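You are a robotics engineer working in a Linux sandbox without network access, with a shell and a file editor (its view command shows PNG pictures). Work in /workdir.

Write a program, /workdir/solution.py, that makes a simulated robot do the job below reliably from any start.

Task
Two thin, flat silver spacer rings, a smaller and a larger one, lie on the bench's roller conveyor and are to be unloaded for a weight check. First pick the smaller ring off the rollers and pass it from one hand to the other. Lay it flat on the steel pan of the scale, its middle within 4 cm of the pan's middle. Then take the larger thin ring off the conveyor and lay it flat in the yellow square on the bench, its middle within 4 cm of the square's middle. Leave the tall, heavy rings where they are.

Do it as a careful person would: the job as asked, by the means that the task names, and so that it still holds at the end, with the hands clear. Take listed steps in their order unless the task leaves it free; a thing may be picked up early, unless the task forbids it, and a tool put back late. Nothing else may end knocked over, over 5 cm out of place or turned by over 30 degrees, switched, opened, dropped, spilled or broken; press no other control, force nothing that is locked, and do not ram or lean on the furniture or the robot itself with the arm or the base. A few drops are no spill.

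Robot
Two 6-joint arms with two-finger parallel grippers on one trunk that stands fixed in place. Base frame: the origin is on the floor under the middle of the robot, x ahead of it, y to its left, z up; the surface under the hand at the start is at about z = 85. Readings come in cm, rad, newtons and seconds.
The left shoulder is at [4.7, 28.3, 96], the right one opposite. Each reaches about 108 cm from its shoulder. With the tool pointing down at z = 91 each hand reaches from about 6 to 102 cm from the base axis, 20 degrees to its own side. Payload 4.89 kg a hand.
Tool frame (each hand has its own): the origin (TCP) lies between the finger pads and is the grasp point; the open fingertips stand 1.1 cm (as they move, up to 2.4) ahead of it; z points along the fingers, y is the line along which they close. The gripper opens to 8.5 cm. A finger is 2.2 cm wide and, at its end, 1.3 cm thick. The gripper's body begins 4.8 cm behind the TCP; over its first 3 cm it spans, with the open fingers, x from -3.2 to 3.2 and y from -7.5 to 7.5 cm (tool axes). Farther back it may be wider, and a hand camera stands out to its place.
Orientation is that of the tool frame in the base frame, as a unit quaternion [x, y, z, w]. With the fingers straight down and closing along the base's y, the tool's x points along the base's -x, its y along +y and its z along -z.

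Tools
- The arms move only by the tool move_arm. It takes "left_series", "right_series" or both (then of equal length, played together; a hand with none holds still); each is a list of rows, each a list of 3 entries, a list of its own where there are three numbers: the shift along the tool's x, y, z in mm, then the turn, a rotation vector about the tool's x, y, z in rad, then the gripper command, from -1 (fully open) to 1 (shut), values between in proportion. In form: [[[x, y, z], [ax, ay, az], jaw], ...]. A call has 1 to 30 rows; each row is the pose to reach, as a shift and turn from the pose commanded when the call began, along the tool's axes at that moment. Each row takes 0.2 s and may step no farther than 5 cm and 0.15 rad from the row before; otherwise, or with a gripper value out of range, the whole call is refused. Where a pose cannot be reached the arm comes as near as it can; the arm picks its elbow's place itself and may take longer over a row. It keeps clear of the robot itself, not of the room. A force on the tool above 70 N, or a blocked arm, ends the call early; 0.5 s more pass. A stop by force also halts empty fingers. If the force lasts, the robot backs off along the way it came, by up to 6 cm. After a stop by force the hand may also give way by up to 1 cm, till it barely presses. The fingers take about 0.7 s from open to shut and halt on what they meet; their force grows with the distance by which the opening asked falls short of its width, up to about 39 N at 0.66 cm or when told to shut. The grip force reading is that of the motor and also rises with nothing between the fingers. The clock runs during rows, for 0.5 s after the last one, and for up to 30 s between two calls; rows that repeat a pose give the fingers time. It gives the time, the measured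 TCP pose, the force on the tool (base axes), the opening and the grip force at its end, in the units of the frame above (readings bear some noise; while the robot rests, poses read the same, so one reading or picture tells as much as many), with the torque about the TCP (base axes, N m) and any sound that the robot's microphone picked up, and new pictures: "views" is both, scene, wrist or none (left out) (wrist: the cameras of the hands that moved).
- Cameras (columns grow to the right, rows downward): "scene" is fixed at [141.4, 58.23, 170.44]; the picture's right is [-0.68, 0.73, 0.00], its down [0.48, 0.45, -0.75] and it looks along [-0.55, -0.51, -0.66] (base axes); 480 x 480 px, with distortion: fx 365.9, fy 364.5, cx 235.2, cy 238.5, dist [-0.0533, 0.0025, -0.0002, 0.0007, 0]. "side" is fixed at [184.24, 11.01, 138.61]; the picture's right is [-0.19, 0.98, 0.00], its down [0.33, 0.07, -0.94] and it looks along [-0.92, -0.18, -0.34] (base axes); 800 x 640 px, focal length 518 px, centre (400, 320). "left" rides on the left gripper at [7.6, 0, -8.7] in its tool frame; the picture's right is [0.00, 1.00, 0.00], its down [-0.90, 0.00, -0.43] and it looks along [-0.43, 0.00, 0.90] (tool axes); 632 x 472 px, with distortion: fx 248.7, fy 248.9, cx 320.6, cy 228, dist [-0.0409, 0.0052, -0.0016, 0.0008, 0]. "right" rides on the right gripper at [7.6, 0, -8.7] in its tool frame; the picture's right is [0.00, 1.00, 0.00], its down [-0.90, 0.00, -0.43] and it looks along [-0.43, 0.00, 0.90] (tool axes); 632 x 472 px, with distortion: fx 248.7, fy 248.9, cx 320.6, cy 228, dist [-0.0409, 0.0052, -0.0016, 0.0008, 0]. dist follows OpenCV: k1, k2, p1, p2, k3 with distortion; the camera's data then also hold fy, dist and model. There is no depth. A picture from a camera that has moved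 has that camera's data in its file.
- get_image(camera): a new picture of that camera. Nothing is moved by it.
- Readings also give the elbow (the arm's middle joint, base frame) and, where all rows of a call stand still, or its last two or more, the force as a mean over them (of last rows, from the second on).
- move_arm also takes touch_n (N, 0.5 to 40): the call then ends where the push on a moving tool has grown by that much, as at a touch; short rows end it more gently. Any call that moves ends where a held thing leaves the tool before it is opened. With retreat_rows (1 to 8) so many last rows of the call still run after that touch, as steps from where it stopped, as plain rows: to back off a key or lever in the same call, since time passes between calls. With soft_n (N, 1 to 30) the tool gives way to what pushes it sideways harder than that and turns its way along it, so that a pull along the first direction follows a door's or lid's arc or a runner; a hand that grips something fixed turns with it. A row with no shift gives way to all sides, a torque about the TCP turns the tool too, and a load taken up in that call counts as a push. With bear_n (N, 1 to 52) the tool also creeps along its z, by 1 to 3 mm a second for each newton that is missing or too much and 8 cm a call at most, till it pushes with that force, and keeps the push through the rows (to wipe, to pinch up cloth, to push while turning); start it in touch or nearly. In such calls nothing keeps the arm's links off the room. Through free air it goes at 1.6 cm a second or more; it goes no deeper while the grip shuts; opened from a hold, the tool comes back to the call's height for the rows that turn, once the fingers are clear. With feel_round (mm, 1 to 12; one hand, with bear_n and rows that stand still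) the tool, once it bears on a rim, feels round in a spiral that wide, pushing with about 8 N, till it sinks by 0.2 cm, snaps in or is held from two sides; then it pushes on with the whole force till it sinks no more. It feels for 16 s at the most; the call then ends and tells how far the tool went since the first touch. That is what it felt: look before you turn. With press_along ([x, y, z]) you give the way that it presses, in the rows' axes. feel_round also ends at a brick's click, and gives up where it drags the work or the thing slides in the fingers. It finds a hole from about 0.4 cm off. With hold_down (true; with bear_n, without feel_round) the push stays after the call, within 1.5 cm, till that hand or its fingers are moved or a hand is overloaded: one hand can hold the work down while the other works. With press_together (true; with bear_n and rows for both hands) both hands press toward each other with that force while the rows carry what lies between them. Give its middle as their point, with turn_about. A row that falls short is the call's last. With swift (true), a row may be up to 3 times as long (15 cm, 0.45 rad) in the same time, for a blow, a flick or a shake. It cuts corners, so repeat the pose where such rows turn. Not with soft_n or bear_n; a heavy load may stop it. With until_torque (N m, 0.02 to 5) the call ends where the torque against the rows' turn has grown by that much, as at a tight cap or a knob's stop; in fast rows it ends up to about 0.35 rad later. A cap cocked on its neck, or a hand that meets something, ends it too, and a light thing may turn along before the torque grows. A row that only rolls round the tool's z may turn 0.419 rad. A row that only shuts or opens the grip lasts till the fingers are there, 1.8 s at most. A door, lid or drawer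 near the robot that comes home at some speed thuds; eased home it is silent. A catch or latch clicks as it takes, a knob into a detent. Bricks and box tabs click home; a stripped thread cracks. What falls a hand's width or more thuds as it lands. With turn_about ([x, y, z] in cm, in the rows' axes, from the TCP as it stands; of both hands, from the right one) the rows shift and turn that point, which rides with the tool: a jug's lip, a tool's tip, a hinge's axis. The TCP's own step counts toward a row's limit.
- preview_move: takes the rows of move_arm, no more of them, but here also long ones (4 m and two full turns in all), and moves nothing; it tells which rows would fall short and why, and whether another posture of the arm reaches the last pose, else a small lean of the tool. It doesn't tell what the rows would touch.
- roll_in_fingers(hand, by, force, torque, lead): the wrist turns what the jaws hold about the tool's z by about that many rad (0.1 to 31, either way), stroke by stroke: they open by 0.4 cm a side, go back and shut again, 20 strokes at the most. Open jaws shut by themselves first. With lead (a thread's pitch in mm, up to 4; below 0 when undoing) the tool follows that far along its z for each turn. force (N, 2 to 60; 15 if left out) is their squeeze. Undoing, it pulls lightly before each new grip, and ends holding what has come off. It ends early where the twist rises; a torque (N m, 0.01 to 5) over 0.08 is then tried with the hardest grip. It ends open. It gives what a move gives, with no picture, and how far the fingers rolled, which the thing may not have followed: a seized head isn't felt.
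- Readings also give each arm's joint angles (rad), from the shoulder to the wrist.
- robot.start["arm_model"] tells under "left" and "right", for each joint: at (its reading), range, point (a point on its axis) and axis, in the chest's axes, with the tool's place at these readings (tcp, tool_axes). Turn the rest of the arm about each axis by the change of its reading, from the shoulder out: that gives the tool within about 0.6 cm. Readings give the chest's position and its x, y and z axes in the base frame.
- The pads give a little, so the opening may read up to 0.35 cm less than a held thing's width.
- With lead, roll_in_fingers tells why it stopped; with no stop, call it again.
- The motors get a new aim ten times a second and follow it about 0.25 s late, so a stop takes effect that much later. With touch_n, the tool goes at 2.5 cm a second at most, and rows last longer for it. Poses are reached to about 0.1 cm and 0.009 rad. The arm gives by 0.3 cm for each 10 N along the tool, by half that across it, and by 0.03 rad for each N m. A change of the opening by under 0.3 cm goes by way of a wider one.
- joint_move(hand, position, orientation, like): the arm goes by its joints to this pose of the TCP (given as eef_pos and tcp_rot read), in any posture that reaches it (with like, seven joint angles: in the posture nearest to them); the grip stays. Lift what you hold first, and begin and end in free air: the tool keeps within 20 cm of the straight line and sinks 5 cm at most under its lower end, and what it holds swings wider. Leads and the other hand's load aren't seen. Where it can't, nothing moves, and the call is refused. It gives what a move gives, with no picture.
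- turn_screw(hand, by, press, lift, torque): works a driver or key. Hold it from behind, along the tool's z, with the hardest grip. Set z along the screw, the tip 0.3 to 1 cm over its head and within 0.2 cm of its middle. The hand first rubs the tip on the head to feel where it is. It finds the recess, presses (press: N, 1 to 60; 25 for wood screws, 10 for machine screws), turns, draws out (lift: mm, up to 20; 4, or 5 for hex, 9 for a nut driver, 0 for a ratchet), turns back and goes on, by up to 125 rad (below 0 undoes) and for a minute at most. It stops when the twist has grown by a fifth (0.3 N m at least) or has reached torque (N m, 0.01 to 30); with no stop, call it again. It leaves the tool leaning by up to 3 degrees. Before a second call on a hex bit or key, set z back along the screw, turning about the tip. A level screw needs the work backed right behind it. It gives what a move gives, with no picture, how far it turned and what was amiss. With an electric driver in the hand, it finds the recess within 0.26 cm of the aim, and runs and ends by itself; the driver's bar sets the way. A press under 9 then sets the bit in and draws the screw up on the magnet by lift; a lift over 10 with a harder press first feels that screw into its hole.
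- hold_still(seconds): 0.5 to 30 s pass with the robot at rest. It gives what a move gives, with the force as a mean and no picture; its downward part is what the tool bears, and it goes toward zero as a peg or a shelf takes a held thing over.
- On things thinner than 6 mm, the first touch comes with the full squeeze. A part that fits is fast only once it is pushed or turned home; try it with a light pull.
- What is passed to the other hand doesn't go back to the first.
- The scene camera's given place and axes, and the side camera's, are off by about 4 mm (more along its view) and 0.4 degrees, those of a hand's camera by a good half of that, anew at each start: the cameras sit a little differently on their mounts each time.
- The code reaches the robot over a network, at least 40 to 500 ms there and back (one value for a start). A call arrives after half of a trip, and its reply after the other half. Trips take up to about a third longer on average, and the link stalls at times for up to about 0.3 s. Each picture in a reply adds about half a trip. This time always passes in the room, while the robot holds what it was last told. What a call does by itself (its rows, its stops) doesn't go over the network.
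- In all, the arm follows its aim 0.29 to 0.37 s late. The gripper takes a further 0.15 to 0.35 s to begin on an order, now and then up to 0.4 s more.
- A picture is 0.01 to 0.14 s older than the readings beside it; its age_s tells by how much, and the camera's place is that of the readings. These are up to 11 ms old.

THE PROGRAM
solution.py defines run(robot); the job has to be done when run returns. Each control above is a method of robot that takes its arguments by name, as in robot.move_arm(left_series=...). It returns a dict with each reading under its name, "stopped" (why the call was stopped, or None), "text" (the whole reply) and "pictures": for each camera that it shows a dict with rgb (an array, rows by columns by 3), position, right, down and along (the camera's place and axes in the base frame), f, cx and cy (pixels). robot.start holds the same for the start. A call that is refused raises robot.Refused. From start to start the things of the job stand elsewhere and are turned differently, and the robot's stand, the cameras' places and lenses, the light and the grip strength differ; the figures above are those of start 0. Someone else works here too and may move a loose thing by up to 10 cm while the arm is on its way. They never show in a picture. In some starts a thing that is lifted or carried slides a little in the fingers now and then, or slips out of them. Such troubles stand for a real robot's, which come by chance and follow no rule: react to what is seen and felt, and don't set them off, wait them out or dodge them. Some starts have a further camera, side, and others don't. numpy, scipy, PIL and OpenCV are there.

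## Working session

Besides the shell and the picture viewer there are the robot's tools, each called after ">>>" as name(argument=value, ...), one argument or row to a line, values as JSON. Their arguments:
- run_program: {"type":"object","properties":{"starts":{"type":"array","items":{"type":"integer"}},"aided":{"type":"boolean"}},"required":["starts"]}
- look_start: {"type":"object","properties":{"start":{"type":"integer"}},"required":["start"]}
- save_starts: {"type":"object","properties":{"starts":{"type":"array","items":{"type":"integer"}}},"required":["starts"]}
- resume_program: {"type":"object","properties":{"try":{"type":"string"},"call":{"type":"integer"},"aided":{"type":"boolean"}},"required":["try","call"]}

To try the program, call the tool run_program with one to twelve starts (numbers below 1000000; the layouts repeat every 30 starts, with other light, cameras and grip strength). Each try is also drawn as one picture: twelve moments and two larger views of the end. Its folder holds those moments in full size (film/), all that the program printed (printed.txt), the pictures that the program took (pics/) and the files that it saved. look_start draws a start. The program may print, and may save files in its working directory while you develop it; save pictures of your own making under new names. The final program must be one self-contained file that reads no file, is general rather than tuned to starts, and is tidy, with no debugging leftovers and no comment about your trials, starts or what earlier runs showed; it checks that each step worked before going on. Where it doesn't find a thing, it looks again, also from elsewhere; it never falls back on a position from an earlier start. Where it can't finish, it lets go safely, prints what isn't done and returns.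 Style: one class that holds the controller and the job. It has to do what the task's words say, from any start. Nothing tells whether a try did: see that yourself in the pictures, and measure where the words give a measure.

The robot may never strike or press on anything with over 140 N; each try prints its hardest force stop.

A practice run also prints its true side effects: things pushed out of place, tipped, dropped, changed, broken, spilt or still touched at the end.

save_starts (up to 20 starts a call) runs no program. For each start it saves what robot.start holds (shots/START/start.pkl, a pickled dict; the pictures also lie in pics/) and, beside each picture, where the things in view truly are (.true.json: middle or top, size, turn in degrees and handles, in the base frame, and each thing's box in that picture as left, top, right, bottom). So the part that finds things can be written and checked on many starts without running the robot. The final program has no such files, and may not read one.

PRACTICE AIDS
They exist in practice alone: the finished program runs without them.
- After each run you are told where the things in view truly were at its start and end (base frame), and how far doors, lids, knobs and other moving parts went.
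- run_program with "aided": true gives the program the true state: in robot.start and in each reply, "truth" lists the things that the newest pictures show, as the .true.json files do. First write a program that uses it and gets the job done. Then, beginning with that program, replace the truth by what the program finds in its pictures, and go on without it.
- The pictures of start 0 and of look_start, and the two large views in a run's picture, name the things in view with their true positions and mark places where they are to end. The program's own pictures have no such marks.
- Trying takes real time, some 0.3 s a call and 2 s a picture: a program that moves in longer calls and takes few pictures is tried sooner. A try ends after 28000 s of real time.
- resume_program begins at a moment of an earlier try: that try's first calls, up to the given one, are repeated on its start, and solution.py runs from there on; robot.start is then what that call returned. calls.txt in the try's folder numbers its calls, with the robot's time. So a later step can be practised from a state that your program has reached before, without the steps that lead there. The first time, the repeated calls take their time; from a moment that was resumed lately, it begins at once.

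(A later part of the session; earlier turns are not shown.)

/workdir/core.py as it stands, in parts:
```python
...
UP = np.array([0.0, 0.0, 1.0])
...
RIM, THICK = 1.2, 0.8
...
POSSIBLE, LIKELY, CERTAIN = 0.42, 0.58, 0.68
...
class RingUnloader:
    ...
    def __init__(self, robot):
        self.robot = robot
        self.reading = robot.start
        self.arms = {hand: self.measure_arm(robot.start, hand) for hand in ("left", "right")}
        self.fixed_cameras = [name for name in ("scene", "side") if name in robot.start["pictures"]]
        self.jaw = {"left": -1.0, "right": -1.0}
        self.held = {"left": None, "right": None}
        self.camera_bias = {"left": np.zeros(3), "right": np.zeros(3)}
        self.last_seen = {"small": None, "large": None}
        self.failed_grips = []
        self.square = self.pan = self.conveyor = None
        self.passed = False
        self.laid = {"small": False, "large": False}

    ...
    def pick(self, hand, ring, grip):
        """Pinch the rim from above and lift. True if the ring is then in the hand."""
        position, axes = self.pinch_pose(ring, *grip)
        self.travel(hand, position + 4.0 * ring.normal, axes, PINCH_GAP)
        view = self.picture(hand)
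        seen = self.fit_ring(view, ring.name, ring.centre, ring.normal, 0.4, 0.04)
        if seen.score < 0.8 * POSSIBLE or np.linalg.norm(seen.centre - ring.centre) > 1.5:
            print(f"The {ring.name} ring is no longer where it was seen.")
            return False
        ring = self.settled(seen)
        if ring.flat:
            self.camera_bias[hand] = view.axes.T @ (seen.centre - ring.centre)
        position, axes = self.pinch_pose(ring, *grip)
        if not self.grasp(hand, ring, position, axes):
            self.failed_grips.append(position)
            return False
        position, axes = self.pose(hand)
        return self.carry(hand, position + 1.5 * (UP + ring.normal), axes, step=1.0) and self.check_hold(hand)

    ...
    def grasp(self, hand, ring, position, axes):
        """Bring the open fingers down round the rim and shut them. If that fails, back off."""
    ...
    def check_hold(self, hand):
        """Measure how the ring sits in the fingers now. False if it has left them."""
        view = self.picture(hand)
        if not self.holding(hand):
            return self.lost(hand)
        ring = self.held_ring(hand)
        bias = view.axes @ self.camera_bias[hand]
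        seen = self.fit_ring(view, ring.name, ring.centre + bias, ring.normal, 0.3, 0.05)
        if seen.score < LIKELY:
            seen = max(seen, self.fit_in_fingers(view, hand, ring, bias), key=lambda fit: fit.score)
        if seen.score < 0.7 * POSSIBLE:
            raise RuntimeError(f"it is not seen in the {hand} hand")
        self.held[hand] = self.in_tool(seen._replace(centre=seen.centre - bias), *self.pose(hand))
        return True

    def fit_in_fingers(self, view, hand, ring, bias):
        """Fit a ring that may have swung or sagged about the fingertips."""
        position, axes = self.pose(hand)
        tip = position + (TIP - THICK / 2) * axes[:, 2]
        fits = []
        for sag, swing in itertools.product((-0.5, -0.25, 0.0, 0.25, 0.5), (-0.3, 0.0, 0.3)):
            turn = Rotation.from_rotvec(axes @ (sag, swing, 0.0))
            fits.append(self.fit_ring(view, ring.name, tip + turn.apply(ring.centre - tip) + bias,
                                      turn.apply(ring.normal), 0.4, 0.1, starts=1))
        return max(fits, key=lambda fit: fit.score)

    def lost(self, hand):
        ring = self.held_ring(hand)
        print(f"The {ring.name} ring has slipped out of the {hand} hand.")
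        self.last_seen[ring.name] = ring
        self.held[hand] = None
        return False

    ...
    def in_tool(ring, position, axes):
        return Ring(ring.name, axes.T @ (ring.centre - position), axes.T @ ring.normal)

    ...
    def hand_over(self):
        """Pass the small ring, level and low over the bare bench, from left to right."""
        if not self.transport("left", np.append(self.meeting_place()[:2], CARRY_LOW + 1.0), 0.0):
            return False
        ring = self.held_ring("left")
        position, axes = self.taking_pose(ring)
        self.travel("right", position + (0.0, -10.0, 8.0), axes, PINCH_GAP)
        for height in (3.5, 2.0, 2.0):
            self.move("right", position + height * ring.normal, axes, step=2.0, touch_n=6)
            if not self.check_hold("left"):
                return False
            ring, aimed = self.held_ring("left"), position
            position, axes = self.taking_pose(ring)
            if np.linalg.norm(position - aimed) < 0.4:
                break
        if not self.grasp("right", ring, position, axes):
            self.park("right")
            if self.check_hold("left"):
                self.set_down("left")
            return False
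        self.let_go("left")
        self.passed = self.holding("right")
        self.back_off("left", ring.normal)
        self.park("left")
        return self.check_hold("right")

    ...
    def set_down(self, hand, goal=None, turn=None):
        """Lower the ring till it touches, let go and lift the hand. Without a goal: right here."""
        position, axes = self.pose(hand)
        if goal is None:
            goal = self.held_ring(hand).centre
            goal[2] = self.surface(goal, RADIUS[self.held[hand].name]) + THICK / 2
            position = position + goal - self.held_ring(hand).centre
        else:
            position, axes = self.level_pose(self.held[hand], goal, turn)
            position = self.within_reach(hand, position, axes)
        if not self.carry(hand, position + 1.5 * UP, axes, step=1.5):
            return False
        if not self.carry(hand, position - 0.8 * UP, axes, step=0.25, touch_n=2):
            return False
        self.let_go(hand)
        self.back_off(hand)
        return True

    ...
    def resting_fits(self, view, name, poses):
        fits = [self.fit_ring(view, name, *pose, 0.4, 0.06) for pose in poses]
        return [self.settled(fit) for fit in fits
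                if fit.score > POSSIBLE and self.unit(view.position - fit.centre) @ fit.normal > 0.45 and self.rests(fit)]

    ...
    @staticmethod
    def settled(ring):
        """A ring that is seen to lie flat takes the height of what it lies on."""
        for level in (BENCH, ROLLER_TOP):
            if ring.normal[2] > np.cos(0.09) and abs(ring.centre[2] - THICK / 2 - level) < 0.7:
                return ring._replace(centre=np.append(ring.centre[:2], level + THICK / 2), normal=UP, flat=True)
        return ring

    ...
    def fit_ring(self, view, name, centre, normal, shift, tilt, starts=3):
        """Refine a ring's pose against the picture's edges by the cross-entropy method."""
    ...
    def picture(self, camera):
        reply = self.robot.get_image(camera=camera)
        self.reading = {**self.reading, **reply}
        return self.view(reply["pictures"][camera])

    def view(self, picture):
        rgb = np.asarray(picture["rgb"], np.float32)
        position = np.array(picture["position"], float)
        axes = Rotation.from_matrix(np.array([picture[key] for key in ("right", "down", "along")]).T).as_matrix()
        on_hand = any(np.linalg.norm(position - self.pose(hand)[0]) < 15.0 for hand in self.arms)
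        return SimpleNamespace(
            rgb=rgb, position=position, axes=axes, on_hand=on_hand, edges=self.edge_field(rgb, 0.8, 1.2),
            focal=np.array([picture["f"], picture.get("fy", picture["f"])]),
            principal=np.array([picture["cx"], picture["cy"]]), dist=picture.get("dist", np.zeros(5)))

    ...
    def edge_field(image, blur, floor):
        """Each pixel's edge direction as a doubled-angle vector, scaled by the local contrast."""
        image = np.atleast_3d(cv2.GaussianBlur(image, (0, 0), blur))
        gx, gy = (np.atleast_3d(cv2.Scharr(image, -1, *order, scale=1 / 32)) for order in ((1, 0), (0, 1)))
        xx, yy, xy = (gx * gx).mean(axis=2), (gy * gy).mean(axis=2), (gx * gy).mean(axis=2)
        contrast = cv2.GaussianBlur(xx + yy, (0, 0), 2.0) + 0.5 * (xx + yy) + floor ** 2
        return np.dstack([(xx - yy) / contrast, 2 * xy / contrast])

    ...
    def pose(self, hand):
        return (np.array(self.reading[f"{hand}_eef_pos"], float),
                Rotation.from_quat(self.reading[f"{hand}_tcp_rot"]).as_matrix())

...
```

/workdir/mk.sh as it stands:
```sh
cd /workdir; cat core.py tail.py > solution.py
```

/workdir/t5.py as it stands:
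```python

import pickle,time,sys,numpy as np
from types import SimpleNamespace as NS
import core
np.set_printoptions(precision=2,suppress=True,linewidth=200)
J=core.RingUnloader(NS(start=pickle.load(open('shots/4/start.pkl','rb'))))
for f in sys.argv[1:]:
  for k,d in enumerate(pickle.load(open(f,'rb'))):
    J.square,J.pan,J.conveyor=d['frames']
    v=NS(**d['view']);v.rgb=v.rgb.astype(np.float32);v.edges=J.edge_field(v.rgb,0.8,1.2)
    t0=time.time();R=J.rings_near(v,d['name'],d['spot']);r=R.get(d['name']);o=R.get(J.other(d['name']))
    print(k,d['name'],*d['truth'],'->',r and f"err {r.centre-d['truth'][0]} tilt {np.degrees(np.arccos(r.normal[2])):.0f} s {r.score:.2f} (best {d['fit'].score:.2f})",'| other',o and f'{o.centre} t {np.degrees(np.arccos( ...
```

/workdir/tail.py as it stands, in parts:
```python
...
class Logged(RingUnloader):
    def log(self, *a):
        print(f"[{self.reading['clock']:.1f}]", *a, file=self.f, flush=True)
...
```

```bash
cd /workdir && cat > stats.py <<'E'
import sys,re,glob,numpy as np
np.set_printoptions(precision=2,suppress=True,linewidth=200)
for d in sorted(glob.glob(f'runs/{sys.argv[1]}_start*'),key=lambda d:int(d.split('start')[1])):
    L=open(d+'/log.txt').read().split('\n')
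    out=d.split('_')[1].ljust(9)
    for key in ('HOLD left','HOLD right','GRASP left','GRASP right'):
        R=[(float(l.split()[3]),*map(float,re.findall(r'-?\d+\.?\d*',l.split('ERR')[1].split(']')[0]))) for l in L if key in l and 'ERR' in l]
        if R:
            R=np.array(R); out+=f" | {key[0]}{key.split()[1][0]} s{R[:,0].min():.2f} xy{np.hypot(R[:,1],R[:,2]).max():.2f} z{R[:,3].min():+.2f}{R[:,3].max():+.2f}"
    F=[np.linalg.norm(eval(re.search(r'F (\[.*?\])',l).group(1))) for l in L if ' F [' in l]
    N=[float(re.search(r' s (\d\.\d+)',l).group(1)) for l in L if ' near ' in l and ' s ' in l]
    C=[l.split('CAL')[1] for l in L if 'CAL' in l]
    print(out,f'| F{max(F):.0f} near{min(N):.2f}',*C)
E
python3 stats.py 016
python3 - <<'E'
s=open('core.py').read()
def rep(a,b):
    global s
    assert s.count(a)==1,(s.count(a),a)
    s=s.replace(a,b)
rep('''        self.camera_bias = {"left": np.zeros(3), "right": np.zeros(3)}
''','''        self.camera_shift = {}
''')
rep('''            self.camera_bias[hand] = view.axes.T @ (seen.centre - ring.centre)
''','''            self.calibrate(hand, view, seen, ring)
''')
rep('''        bias = view.axes @ self.camera_bias[hand]
        seen = self.fit_ring(view, ring.name, ring.centre + bias, ring.normal, 0.3, 0.05)
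''','''        seen = self.fit_ring(view, ring.name, ring.centre, ring.normal, 0.3, 0.05)
''')
rep("self.fit_in_fingers(view, hand, ring, bias), key","self.fit_in_fingers(view, hand, ring), key")
rep("self.in_tool(seen._replace(centre=seen.centre - bias), *self.pose(hand))","self.in_tool(seen, *self.pose(hand))")
rep("def fit_in_fingers(self, view, hand, ring, bias):","def fit_in_fingers(self, view, hand, ring):")
rep("tip + turn.apply(ring.centre - tip) + bias,","tip + turn.apply(ring.centre - tip),")
rep('''        if not self.grasp("right", ring, position, axes):
''','''        view = self.picture("right")
        self.calibrate("right", view, self.fit_ring(view, ring.name, ring.centre, ring.normal, 0.4, 0.04), ring)
        if not self.grasp("right", ring, position, axes):
''')
rep("position - 0.8 * UP, axes, step=0.25","position - 1.5 * UP, axes, step=0.25")
rep('''        return self.view(reply["pictures"][camera])
''','''        view = self.view(reply["pictures"][camera])
        view.position += view.axes @ self.camera_shift.get(camera, np.zeros(3))
        return view

    def calibrate(self, hand, view, seen, known):
        """Once for each hand: correct its camera's place by a ring whose height is known."""
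        if hand not in self.camera_shift and seen.score > LIKELY:
            self.camera_shift[hand] = (known.centre[2] - seen.centre[2]) * UP @ view.axes
''')
rep('''        return [self.settled(fit) for fit in fits
                if fit.score''','''        return [fit for fit in map(self.settled, fits)
                if fit.score''')
rep("abs(ring.centre[2] - THICK / 2 - level) < 0.7","abs(ring.centre[2] - THICK / 2 - level) < 1.5")
open('core.py','w').write(s)
t=open('tail.py').read()
t=t.replace("    def lost(self","""    def calibrate(self, hand, view, seen, known):
        new = hand not in self.camera_shift
        super().calibrate(hand, view, seen, known)
        if new: self.log('CAL', hand, f'{seen.score:.2f} {known.centre[2]-seen.centre[2]:+.2f}')
    def lost(self""")
open('tail.py','w').write(t)
E
python3 t5.py runs/012_start4/data.pkl runs/013_start4/data.pkl runs/014_start*/data.pkl | cut -c1-170
```

```text
start1    | Hl s0.68 xy0.35 z-0.05+0.08 | Hr s0.76 xy0.38 z-0.11+0.09 | Gl s0.77 xy0.34 z+0.00+0.00 | Gr s0.73 xy0.35 z-0.02+0.00 | F5 near0.83
start2    | Hl s0.71 xy0.46 z-0.01+0.09 | Hr s0.75 xy0.22 z-0.05+0.12 | Gl s0.80 xy0.43 z+0.00+0.00 | Gr s0.76 xy0.39 z+0.09+0.09 | F4 near0.89
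start3    | Hl s0.69 xy0.16 z-0.04+0.05 | Hr s0.75 xy0.48 z-0.41+0.03 | Gl s0.75 xy0.19 z+0.00+0.00 | Gr s0.69 xy0.45 z-0.02+0.00 | F3 near0.73
start5    | Hl s0.71 xy0.17 z-0.04+0.06 | Hr s0.75 xy0.17 z-0.41-0.30 | Gl s0.73 xy0.19 z+0.00+0.00 | Gr s0.75 xy0.17 z-0.04-0.04 | F5 near0.82
start7    | Hl s0.71 xy0.22 z-0.07+0.08 | Hr s0.77 xy0.07 z-0.43-0.39 | Gl s0.75 xy0.19 z+0.00+0.00 | Gr s0.75 xy0.15 z-0.06-0.06 | F4 near0.82
start8    | Hl s0.69 xy0.40 z-0.03+0.05 | Hr s0.77 xy0.21 z-0.18-0.11 | Gl s0.74 xy0.42 z+0.00+0.00 | Gr s0.74 xy0.35 z+0.03+0.03 | F2 near0.82
start9    | Hl s0.75 xy0.35 z-0.02+0.08 | Hr s0.78 xy0.15 z-0.43-0.42 | Gl s0.79 xy0.29 z+0.00+0.00 | Gr s0.78 xy0.33 z-0.01-0.01 | F6 near0.86
start18   | Hl s0.69 xy0.47 z-0.05+0.02 | Hr s0.75 xy0.22 z-0.78-0.01 | Gl s0.75 xy0.48 z+0.00+0.00 | Gr s0.74 xy0.42 z-0.77+0.00 | F5 near0.85
start22   | Hl s0.69 xy0.56 z-0.08+0.06 | Hr s0.82 xy0.18 z-0.54-0.50 | Gl s0.71 xy0.54 z+0.00+0.00 | Gr s0.70 xy0.50 z-0.08-0.08 | F6 near0.84
start29   | Hl s0.70 xy0.49 z-0.07+0.05 | Hr s0.77 xy0.12 z-0.43-0.39 | Gl s0.81 xy0.44 z+0.00+0.00 | Gr s0.70 xy0.31 z+0.05+0.05 | F3 near0.79
0 small [67.8 36.3 92.5] 12 -> err [-0.33 -0.23  0.32] tilt 12 s 0.82 (best 0.80) | other [84.68 47.74 91.4 ] t 0 0.64 6.2s
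1 small [67.8 36.3 92.5] 12 -> err [-0.31 -0.04  0.26] tilt 12 s 0.82 (best 0.80) | other [84.7  47.94 91.4 ] t 0 0.51 5.7s
2 small [67.4 35.3 92.6] 0 -> err [-0.31 -0.26  0.32] tilt 0 s 0.85 (best 0.84) | other [84.66 47.73 91.4 ] t 0 0.64 4.1s
3 small [67.4 35.3 92.6] 0 -> err [-0.33 -0.08 -1.2 ] tilt 0 s 0.86 (best 0.84) | other [84.94 47.94 91.4 ] t 0 0.45 4.0s
4 small [70.  37.  92.2] 8 -> err [-0.23 -0.26  0.31] tilt 8 s 0.79 (best 0.78) | other [84.72 47.77 91.4 ] t 0 0.61 5.8s
5 small [70.  37.  92.2] 8 -> err [-0.26 -0.07  0.26] tilt 8 s 0.77 (best 0.76) | other [84.82 47.95 91.4 ] t 0 0.46 5.7s
6 small [71.  37.5 92.1] 7 -> err [-0.23 -0.24  0.35] tilt 8 s 0.85 (best 0.83) | other [84.75 47.79 91.4 ] t 0 0.65 6.2s
7 small [71.  37.5 92.1] 7 -> err [-0.27 -0.06  0.32] tilt 8 s 0.81 (best 0.80) | other [84.14 47.94 91.4 ] t 0 0.48 6.3s
8 small [67.8 35.1 92.5] 11 -> err [-0.32 -0.2   0.24] tilt 11 s 0.72 (best 0.71) | other None 6.4s
9 small [67.8 35.1 92.5] 11 -> err [-0.37  0.    0.29] tilt 12 s 0.74 (best 0.73) | other None 5.9s
10 small [69.8 38.2 92.2] 8 -> err [-0.21 -0.25  0.37] tilt 10 s 0.86 (best 0.84) | other [84.66 47.74 91.4 ] t 0 0.60 6.0s
11 small [69.8 38.2 92.2] 8 -> err [-0.24 -0.04  0.38] tilt 10 s 0.86 (best 0.84) | other [84.54 47.91 91.4 ] t 0 0.60 5.7s
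12 small [71.4 33.4 92.1] 7 -> err [-0.27 -0.15  0.22] tilt 7 s 0.71 (best 0.70) | other None 6.3s
13 small [71.4 33.4 92.1] 7 -> err [-0.28  0.01  0.27] tilt 7 s 0.82 (best 0.80) | other [84.83 48.24 91.4 ] t 0 0.62 7.3s
14 small [69.3 38.3 92.3] 9 -> err [-0.2  -0.21  0.2 ] tilt 9 s 0.72 (best 0.71) | other [84.71 47.75 91.4 ] t 0 0.57 6.5s
15 small [69.3 38.3 92.3] 9 -> err [-0.27 -0.02  0.24] tilt 9 s 0.85 (best 0.84) | other None 6.1s
16 small [71.9 32.9 92.1] 7 -> err [-0.26 -0.24  0.31] tilt 8 s 0.84 (best 0.82) | other [84.88 47.98 91.4 ] t 0 0.49 6.8s
17 small [71.9 32.9 92.1] 7 -> err [-0.26 -0.09  0.23] tilt 7 s 0.81 (best 0.80) | other None 8.0s
18 small [72.1 33.8 92.1] 7 -> err [-0.28 -0.19  0.23] tilt 7 s 0.78 (best 0.76) | other None 6.3s
19 small [72.1 33.8 92.1] 7 -> err [-0.3  -0.    0.27] tilt 7 s 0.84 (best 0.83) | other [85.91 49.94 91.4 ] t 0 0.55 5.9s
0 small [59.1 33.7 85.6] 2 -> err [-0.19 -0.21 -0.2 ] tilt 0 s 0.98 (best 0.98) | other [84.64 47.74 91.4 ] t 0 0.55 4.7s
1 small [59.1 33.7 85.6] 2 -> err [-0.31 -0.05 -0.2 ] tilt 0 s 0.99 (best 0.99) | other [84.58 47.92 91.4 ] t 0 0.42 5.0s
2 small [53.7 30.6 85.4] 0 -> err [-0.27 -0.28  0.  ] tilt 0 s 0.91 (best 0.90) | other None 3.2s
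3 small [53.7 30.6 85.4] 0 -> err [-0.29 -0.05  0.  ] tilt 0 s 0.94 (best 0.92) | other None 4.9s
4 small [58.3 35.7 85.4] 0 -> err [-0.14 -0.19  0.  ] tilt 0 s 0.94 (best 0.94) | other None 5.1s
5 small [58.3 35.7 85.4] 0 -> err [-0.23 -0.06  0.  ] tilt 0 s 0.94 (best 0.93) | other None 4.4s
6 small [59.  36.7 85.4] 0 -> err [-0.26 -0.29  0.  ] tilt 0 s 0.99 (best 0.99) | other [84.87 47.86 91.4 ] t 0 0.52 4.2s
7 small [59.  36.7 85.4] 0 -> err [-0.32 -0.06  0.  ] tilt 0 s 0.98 (best 0.98) | other None 4.2s
8 small [61.2 34.9 89.1] 40 -> err [-0.32 -0.22  0.21] tilt 41 s 0.85 (best 0.85) | other [84.82 47.92 91.4 ] t 0 0.49 6.5s
9 small [61.2 34.9 89.1] 40 -> err [-0.38 -0.07  0.31] tilt 42 s 0.86 (best 0.85) | other None 6.8s
10 small [55.1 33.3 85.4] 0 -> err [-0.29 -0.14  0.  ] tilt 0 s 0.80 (best 0.79) | other None 3.9s
11 small [55.1 33.3 85.4] 0 -> err [-0.3  0.   0. ] tilt 0 s 0.91 (best 0.89) | other None 3.8s
12 small [59.  34.9 85.6] 2 -> err [-0.28 -0.24 -0.2 ] tilt 0 s 0.97 (best 0.96) | other [84.8  47.91 91.4 ] t 0 0.51 4.7s
13 small [59.  34.9 85.6] 2 -> err [-0.32 -0.06 -0.2 ] tilt 0 s 0.99 (best 0.98) | other None 4.5s
14 small [69.2 35.2 92.3] 9 -> err [-0.22 -0.23  0.2 ] tilt 9 s 0.79 (best 0.78) | other [84.72 47.83 91.4 ] t 0 0.55 5.8s
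15 small [69.2 35.2 92.3] 9 -> err [-0.26 -0.06  0.21] tilt 9 s 0.81 (best 0.80) | other [84.56 47.95 91.4 ] t 0 0.57 7.2s
16 small [59.  35.7 85.4] 0 -> err [-0.3  -0.24  0.  ] tilt 0 s 0.98 (best 0.97) | other [84.72 47.84 91.4 ] t 0 0.49 5.0s
17 small [59.  35.7 85.4] 0 -> err [-0.32 -0.01  0.  ] tilt 0 s 0.99 (best 0.99) | other None 5.1s
18 small [59.3 27.2 85.6] 2 -> err [-0.3  -0.23 -0.2 ] tilt 0 s 0.99 (best 0.98) | other [84.66 47.83 91.4 ] t 0 0.53 5.8s
19 small [59.3 27.2 85.6] 2 -> err [-0.36 -0.05 -0.2 ] tilt 0 s 0.99 (best 0.99) | other None 5.9s
20 small [59.1 38.4 85.4] 0 -> err [-0.32 -0.18  0.  ] tilt 0 s 0.97 (best 0.97) | other [84.77 47.86 91.4 ] t 0 0.48 4.1s
21 small [59.1 38.4 85.4] 0 -> err [-0.37 -0.02  0.  ] tilt 0 s 1.00 (best 1.00) | other None 4.8s
22 small [59.2 36.7 85.4] 0 -> err [-0.25 -0.22  0.  ] tilt 0 s 0.89 (best 0.89) | other None 4.5s
23 small [59.2 36.7 85.4] 0 -> err [-0.31 -0.07  0.  ] tilt 0 s 0.96 (best 0.96) | other None 4.9s
0 small [66.3 32.9 89.2] 41 -> err [ 0.31  0.04 -0.11] tilt 42 s 0.92 (best 0.00) | other None 7.0s
1 small [ 84.8 -32.1  88.4] 32 -> err [-0.18  0.02 -0.18] tilt 31 s 0.82 (best 0.00) | other None 6.6s
2 small [ 85.6 -32.6  88.5] 33 -> err [-0.13  0.04 -0.11] tilt 33 s 0.86 (best 0.00) | other None 5.8s
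3 large [64.7 45.8 89.1] 32 -> err [ 0.28  0.08 -0.08] tilt 32 s 0.87 (best 0.00) | other None 6.1s
4 large [64.4 46.  89. ] 31 -> err [ 0.27  0.01 -0.1 ] tilt 31 s 0.89 (best 0.00) | other None 6.4s
5 large [64.5 45.6 89. ] 32 -> err [ 0.24  0.03 -0.04] tilt 32 s 0.86 (best 0.00) | other None 6.3s
0 small [65.6 37.1 89. ] 38 -> err [-0.45 -0.23  0.25] tilt 39 s 0.92 (best 0.00) | other None 7.7s
1 small [ 84.9 -27.3  88.5] 33 -> err [ 0.25  0.1  -0.22] tilt 32 s 0.84 (best 0.00) | other None 4.4s
2 small [ 85.6 -26.8  88.4] 31 -> err [ 0.23  0.16 -0.31] tilt 30 s 0.85 (best 0.00) | other None 3.7s
3 small [ 86.4 -27.9  88.7] 34 -> err [ 0.25  0.11 -0.21] tilt 34 s 0.90 (best 0.00) | other None 5.2s
4 large [64.6 51.8 89. ] 32 -> None | other [63.67 51.64 85.4 ] t 0 0.43 6.1s
5 large [64.6 51.8 89. ] 32 -> err [-0.17 -0.35  0.27] tilt 32 s 0.79 (best 0.00) | other None 4.7s
0 small [61.3 37.9 89.2] 41 -> err [-0.33 -0.07  0.21] tilt 42 s 0.84 (best 0.00) | other None 7.2s
1 small [ 79.9 -28.6  88.9] 37 -> err [ 0.15 -0.03 -0.54] tilt 37 s 0.90 (best 0.00) | other None 5.0s
2 large [59.1 48.  89. ] 30 -> err [ 0.23 -0.13 -2.81] tilt 6 s 0.49 (best 0.00) | other None 7.0s
3 large [59.1 48.  89. ] 30 -> None | other [58.   47.97 87.15] t 14 0.44 6.9s
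4 large [59.1 48.  89. ] 30 -> err [-0.31 -0.34  0.25] tilt 31 s 0.94 (best 0.00) | other None 5.7s
```

```bash
cd /workdir && python3 - <<'E'
s=open('core.py').read()
def rep(a,b):
    global s
    assert s.count(a)==1,(s.count(a),a)
    s=s.replace(a,b)
rep('''        view.position += view.axes @ self.camera_shift.get(camera, np.zeros(3))
''','''        if camera in self.camera_shift:
            view.position += view.axes @ self.camera_shift[camera]
            view.height_error /= 2
''')
rep('''            rgb=rgb, position=position, axes=axes, on_hand=on_hand, edges=self.edge_field(rgb, 0.8, 1.2),
''','''            rgb=rgb, edges=self.edge_field(rgb, 0.8, 1.2), position=position, axes=axes, on_hand=on_hand, height_error=1.5,
''')
rep('''        fits = [self.fit_ring(view, name, *pose, 0.4, 0.06) for pose in poses]
        return [fit for fit in map(self.settled, fits)
''','''        fits = [self.settled(view, self.fit_ring(view, name, *pose, 0.4, 0.06)) for pose in poses]
        return [fit for fit in fits
''')
rep("def settled(ring):","def settled(view, ring):")
rep("ring = self.settled(seen)","ring = self.settled(view, seen)")
rep("abs(ring.centre[2] - THICK / 2 - level) < 1.5","abs(ring.centre[2] - THICK / 2 - level) < view.height_error")
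open('core.py','w').write(s)
t=open('t5.py').read().replace("t0=time.time();R","v.height_error=.75;t0=time.time();R");open('t5.py','w').write(t)
E
sh mk.sh; python3 -c "import solution"
```

```text
(no output)
```

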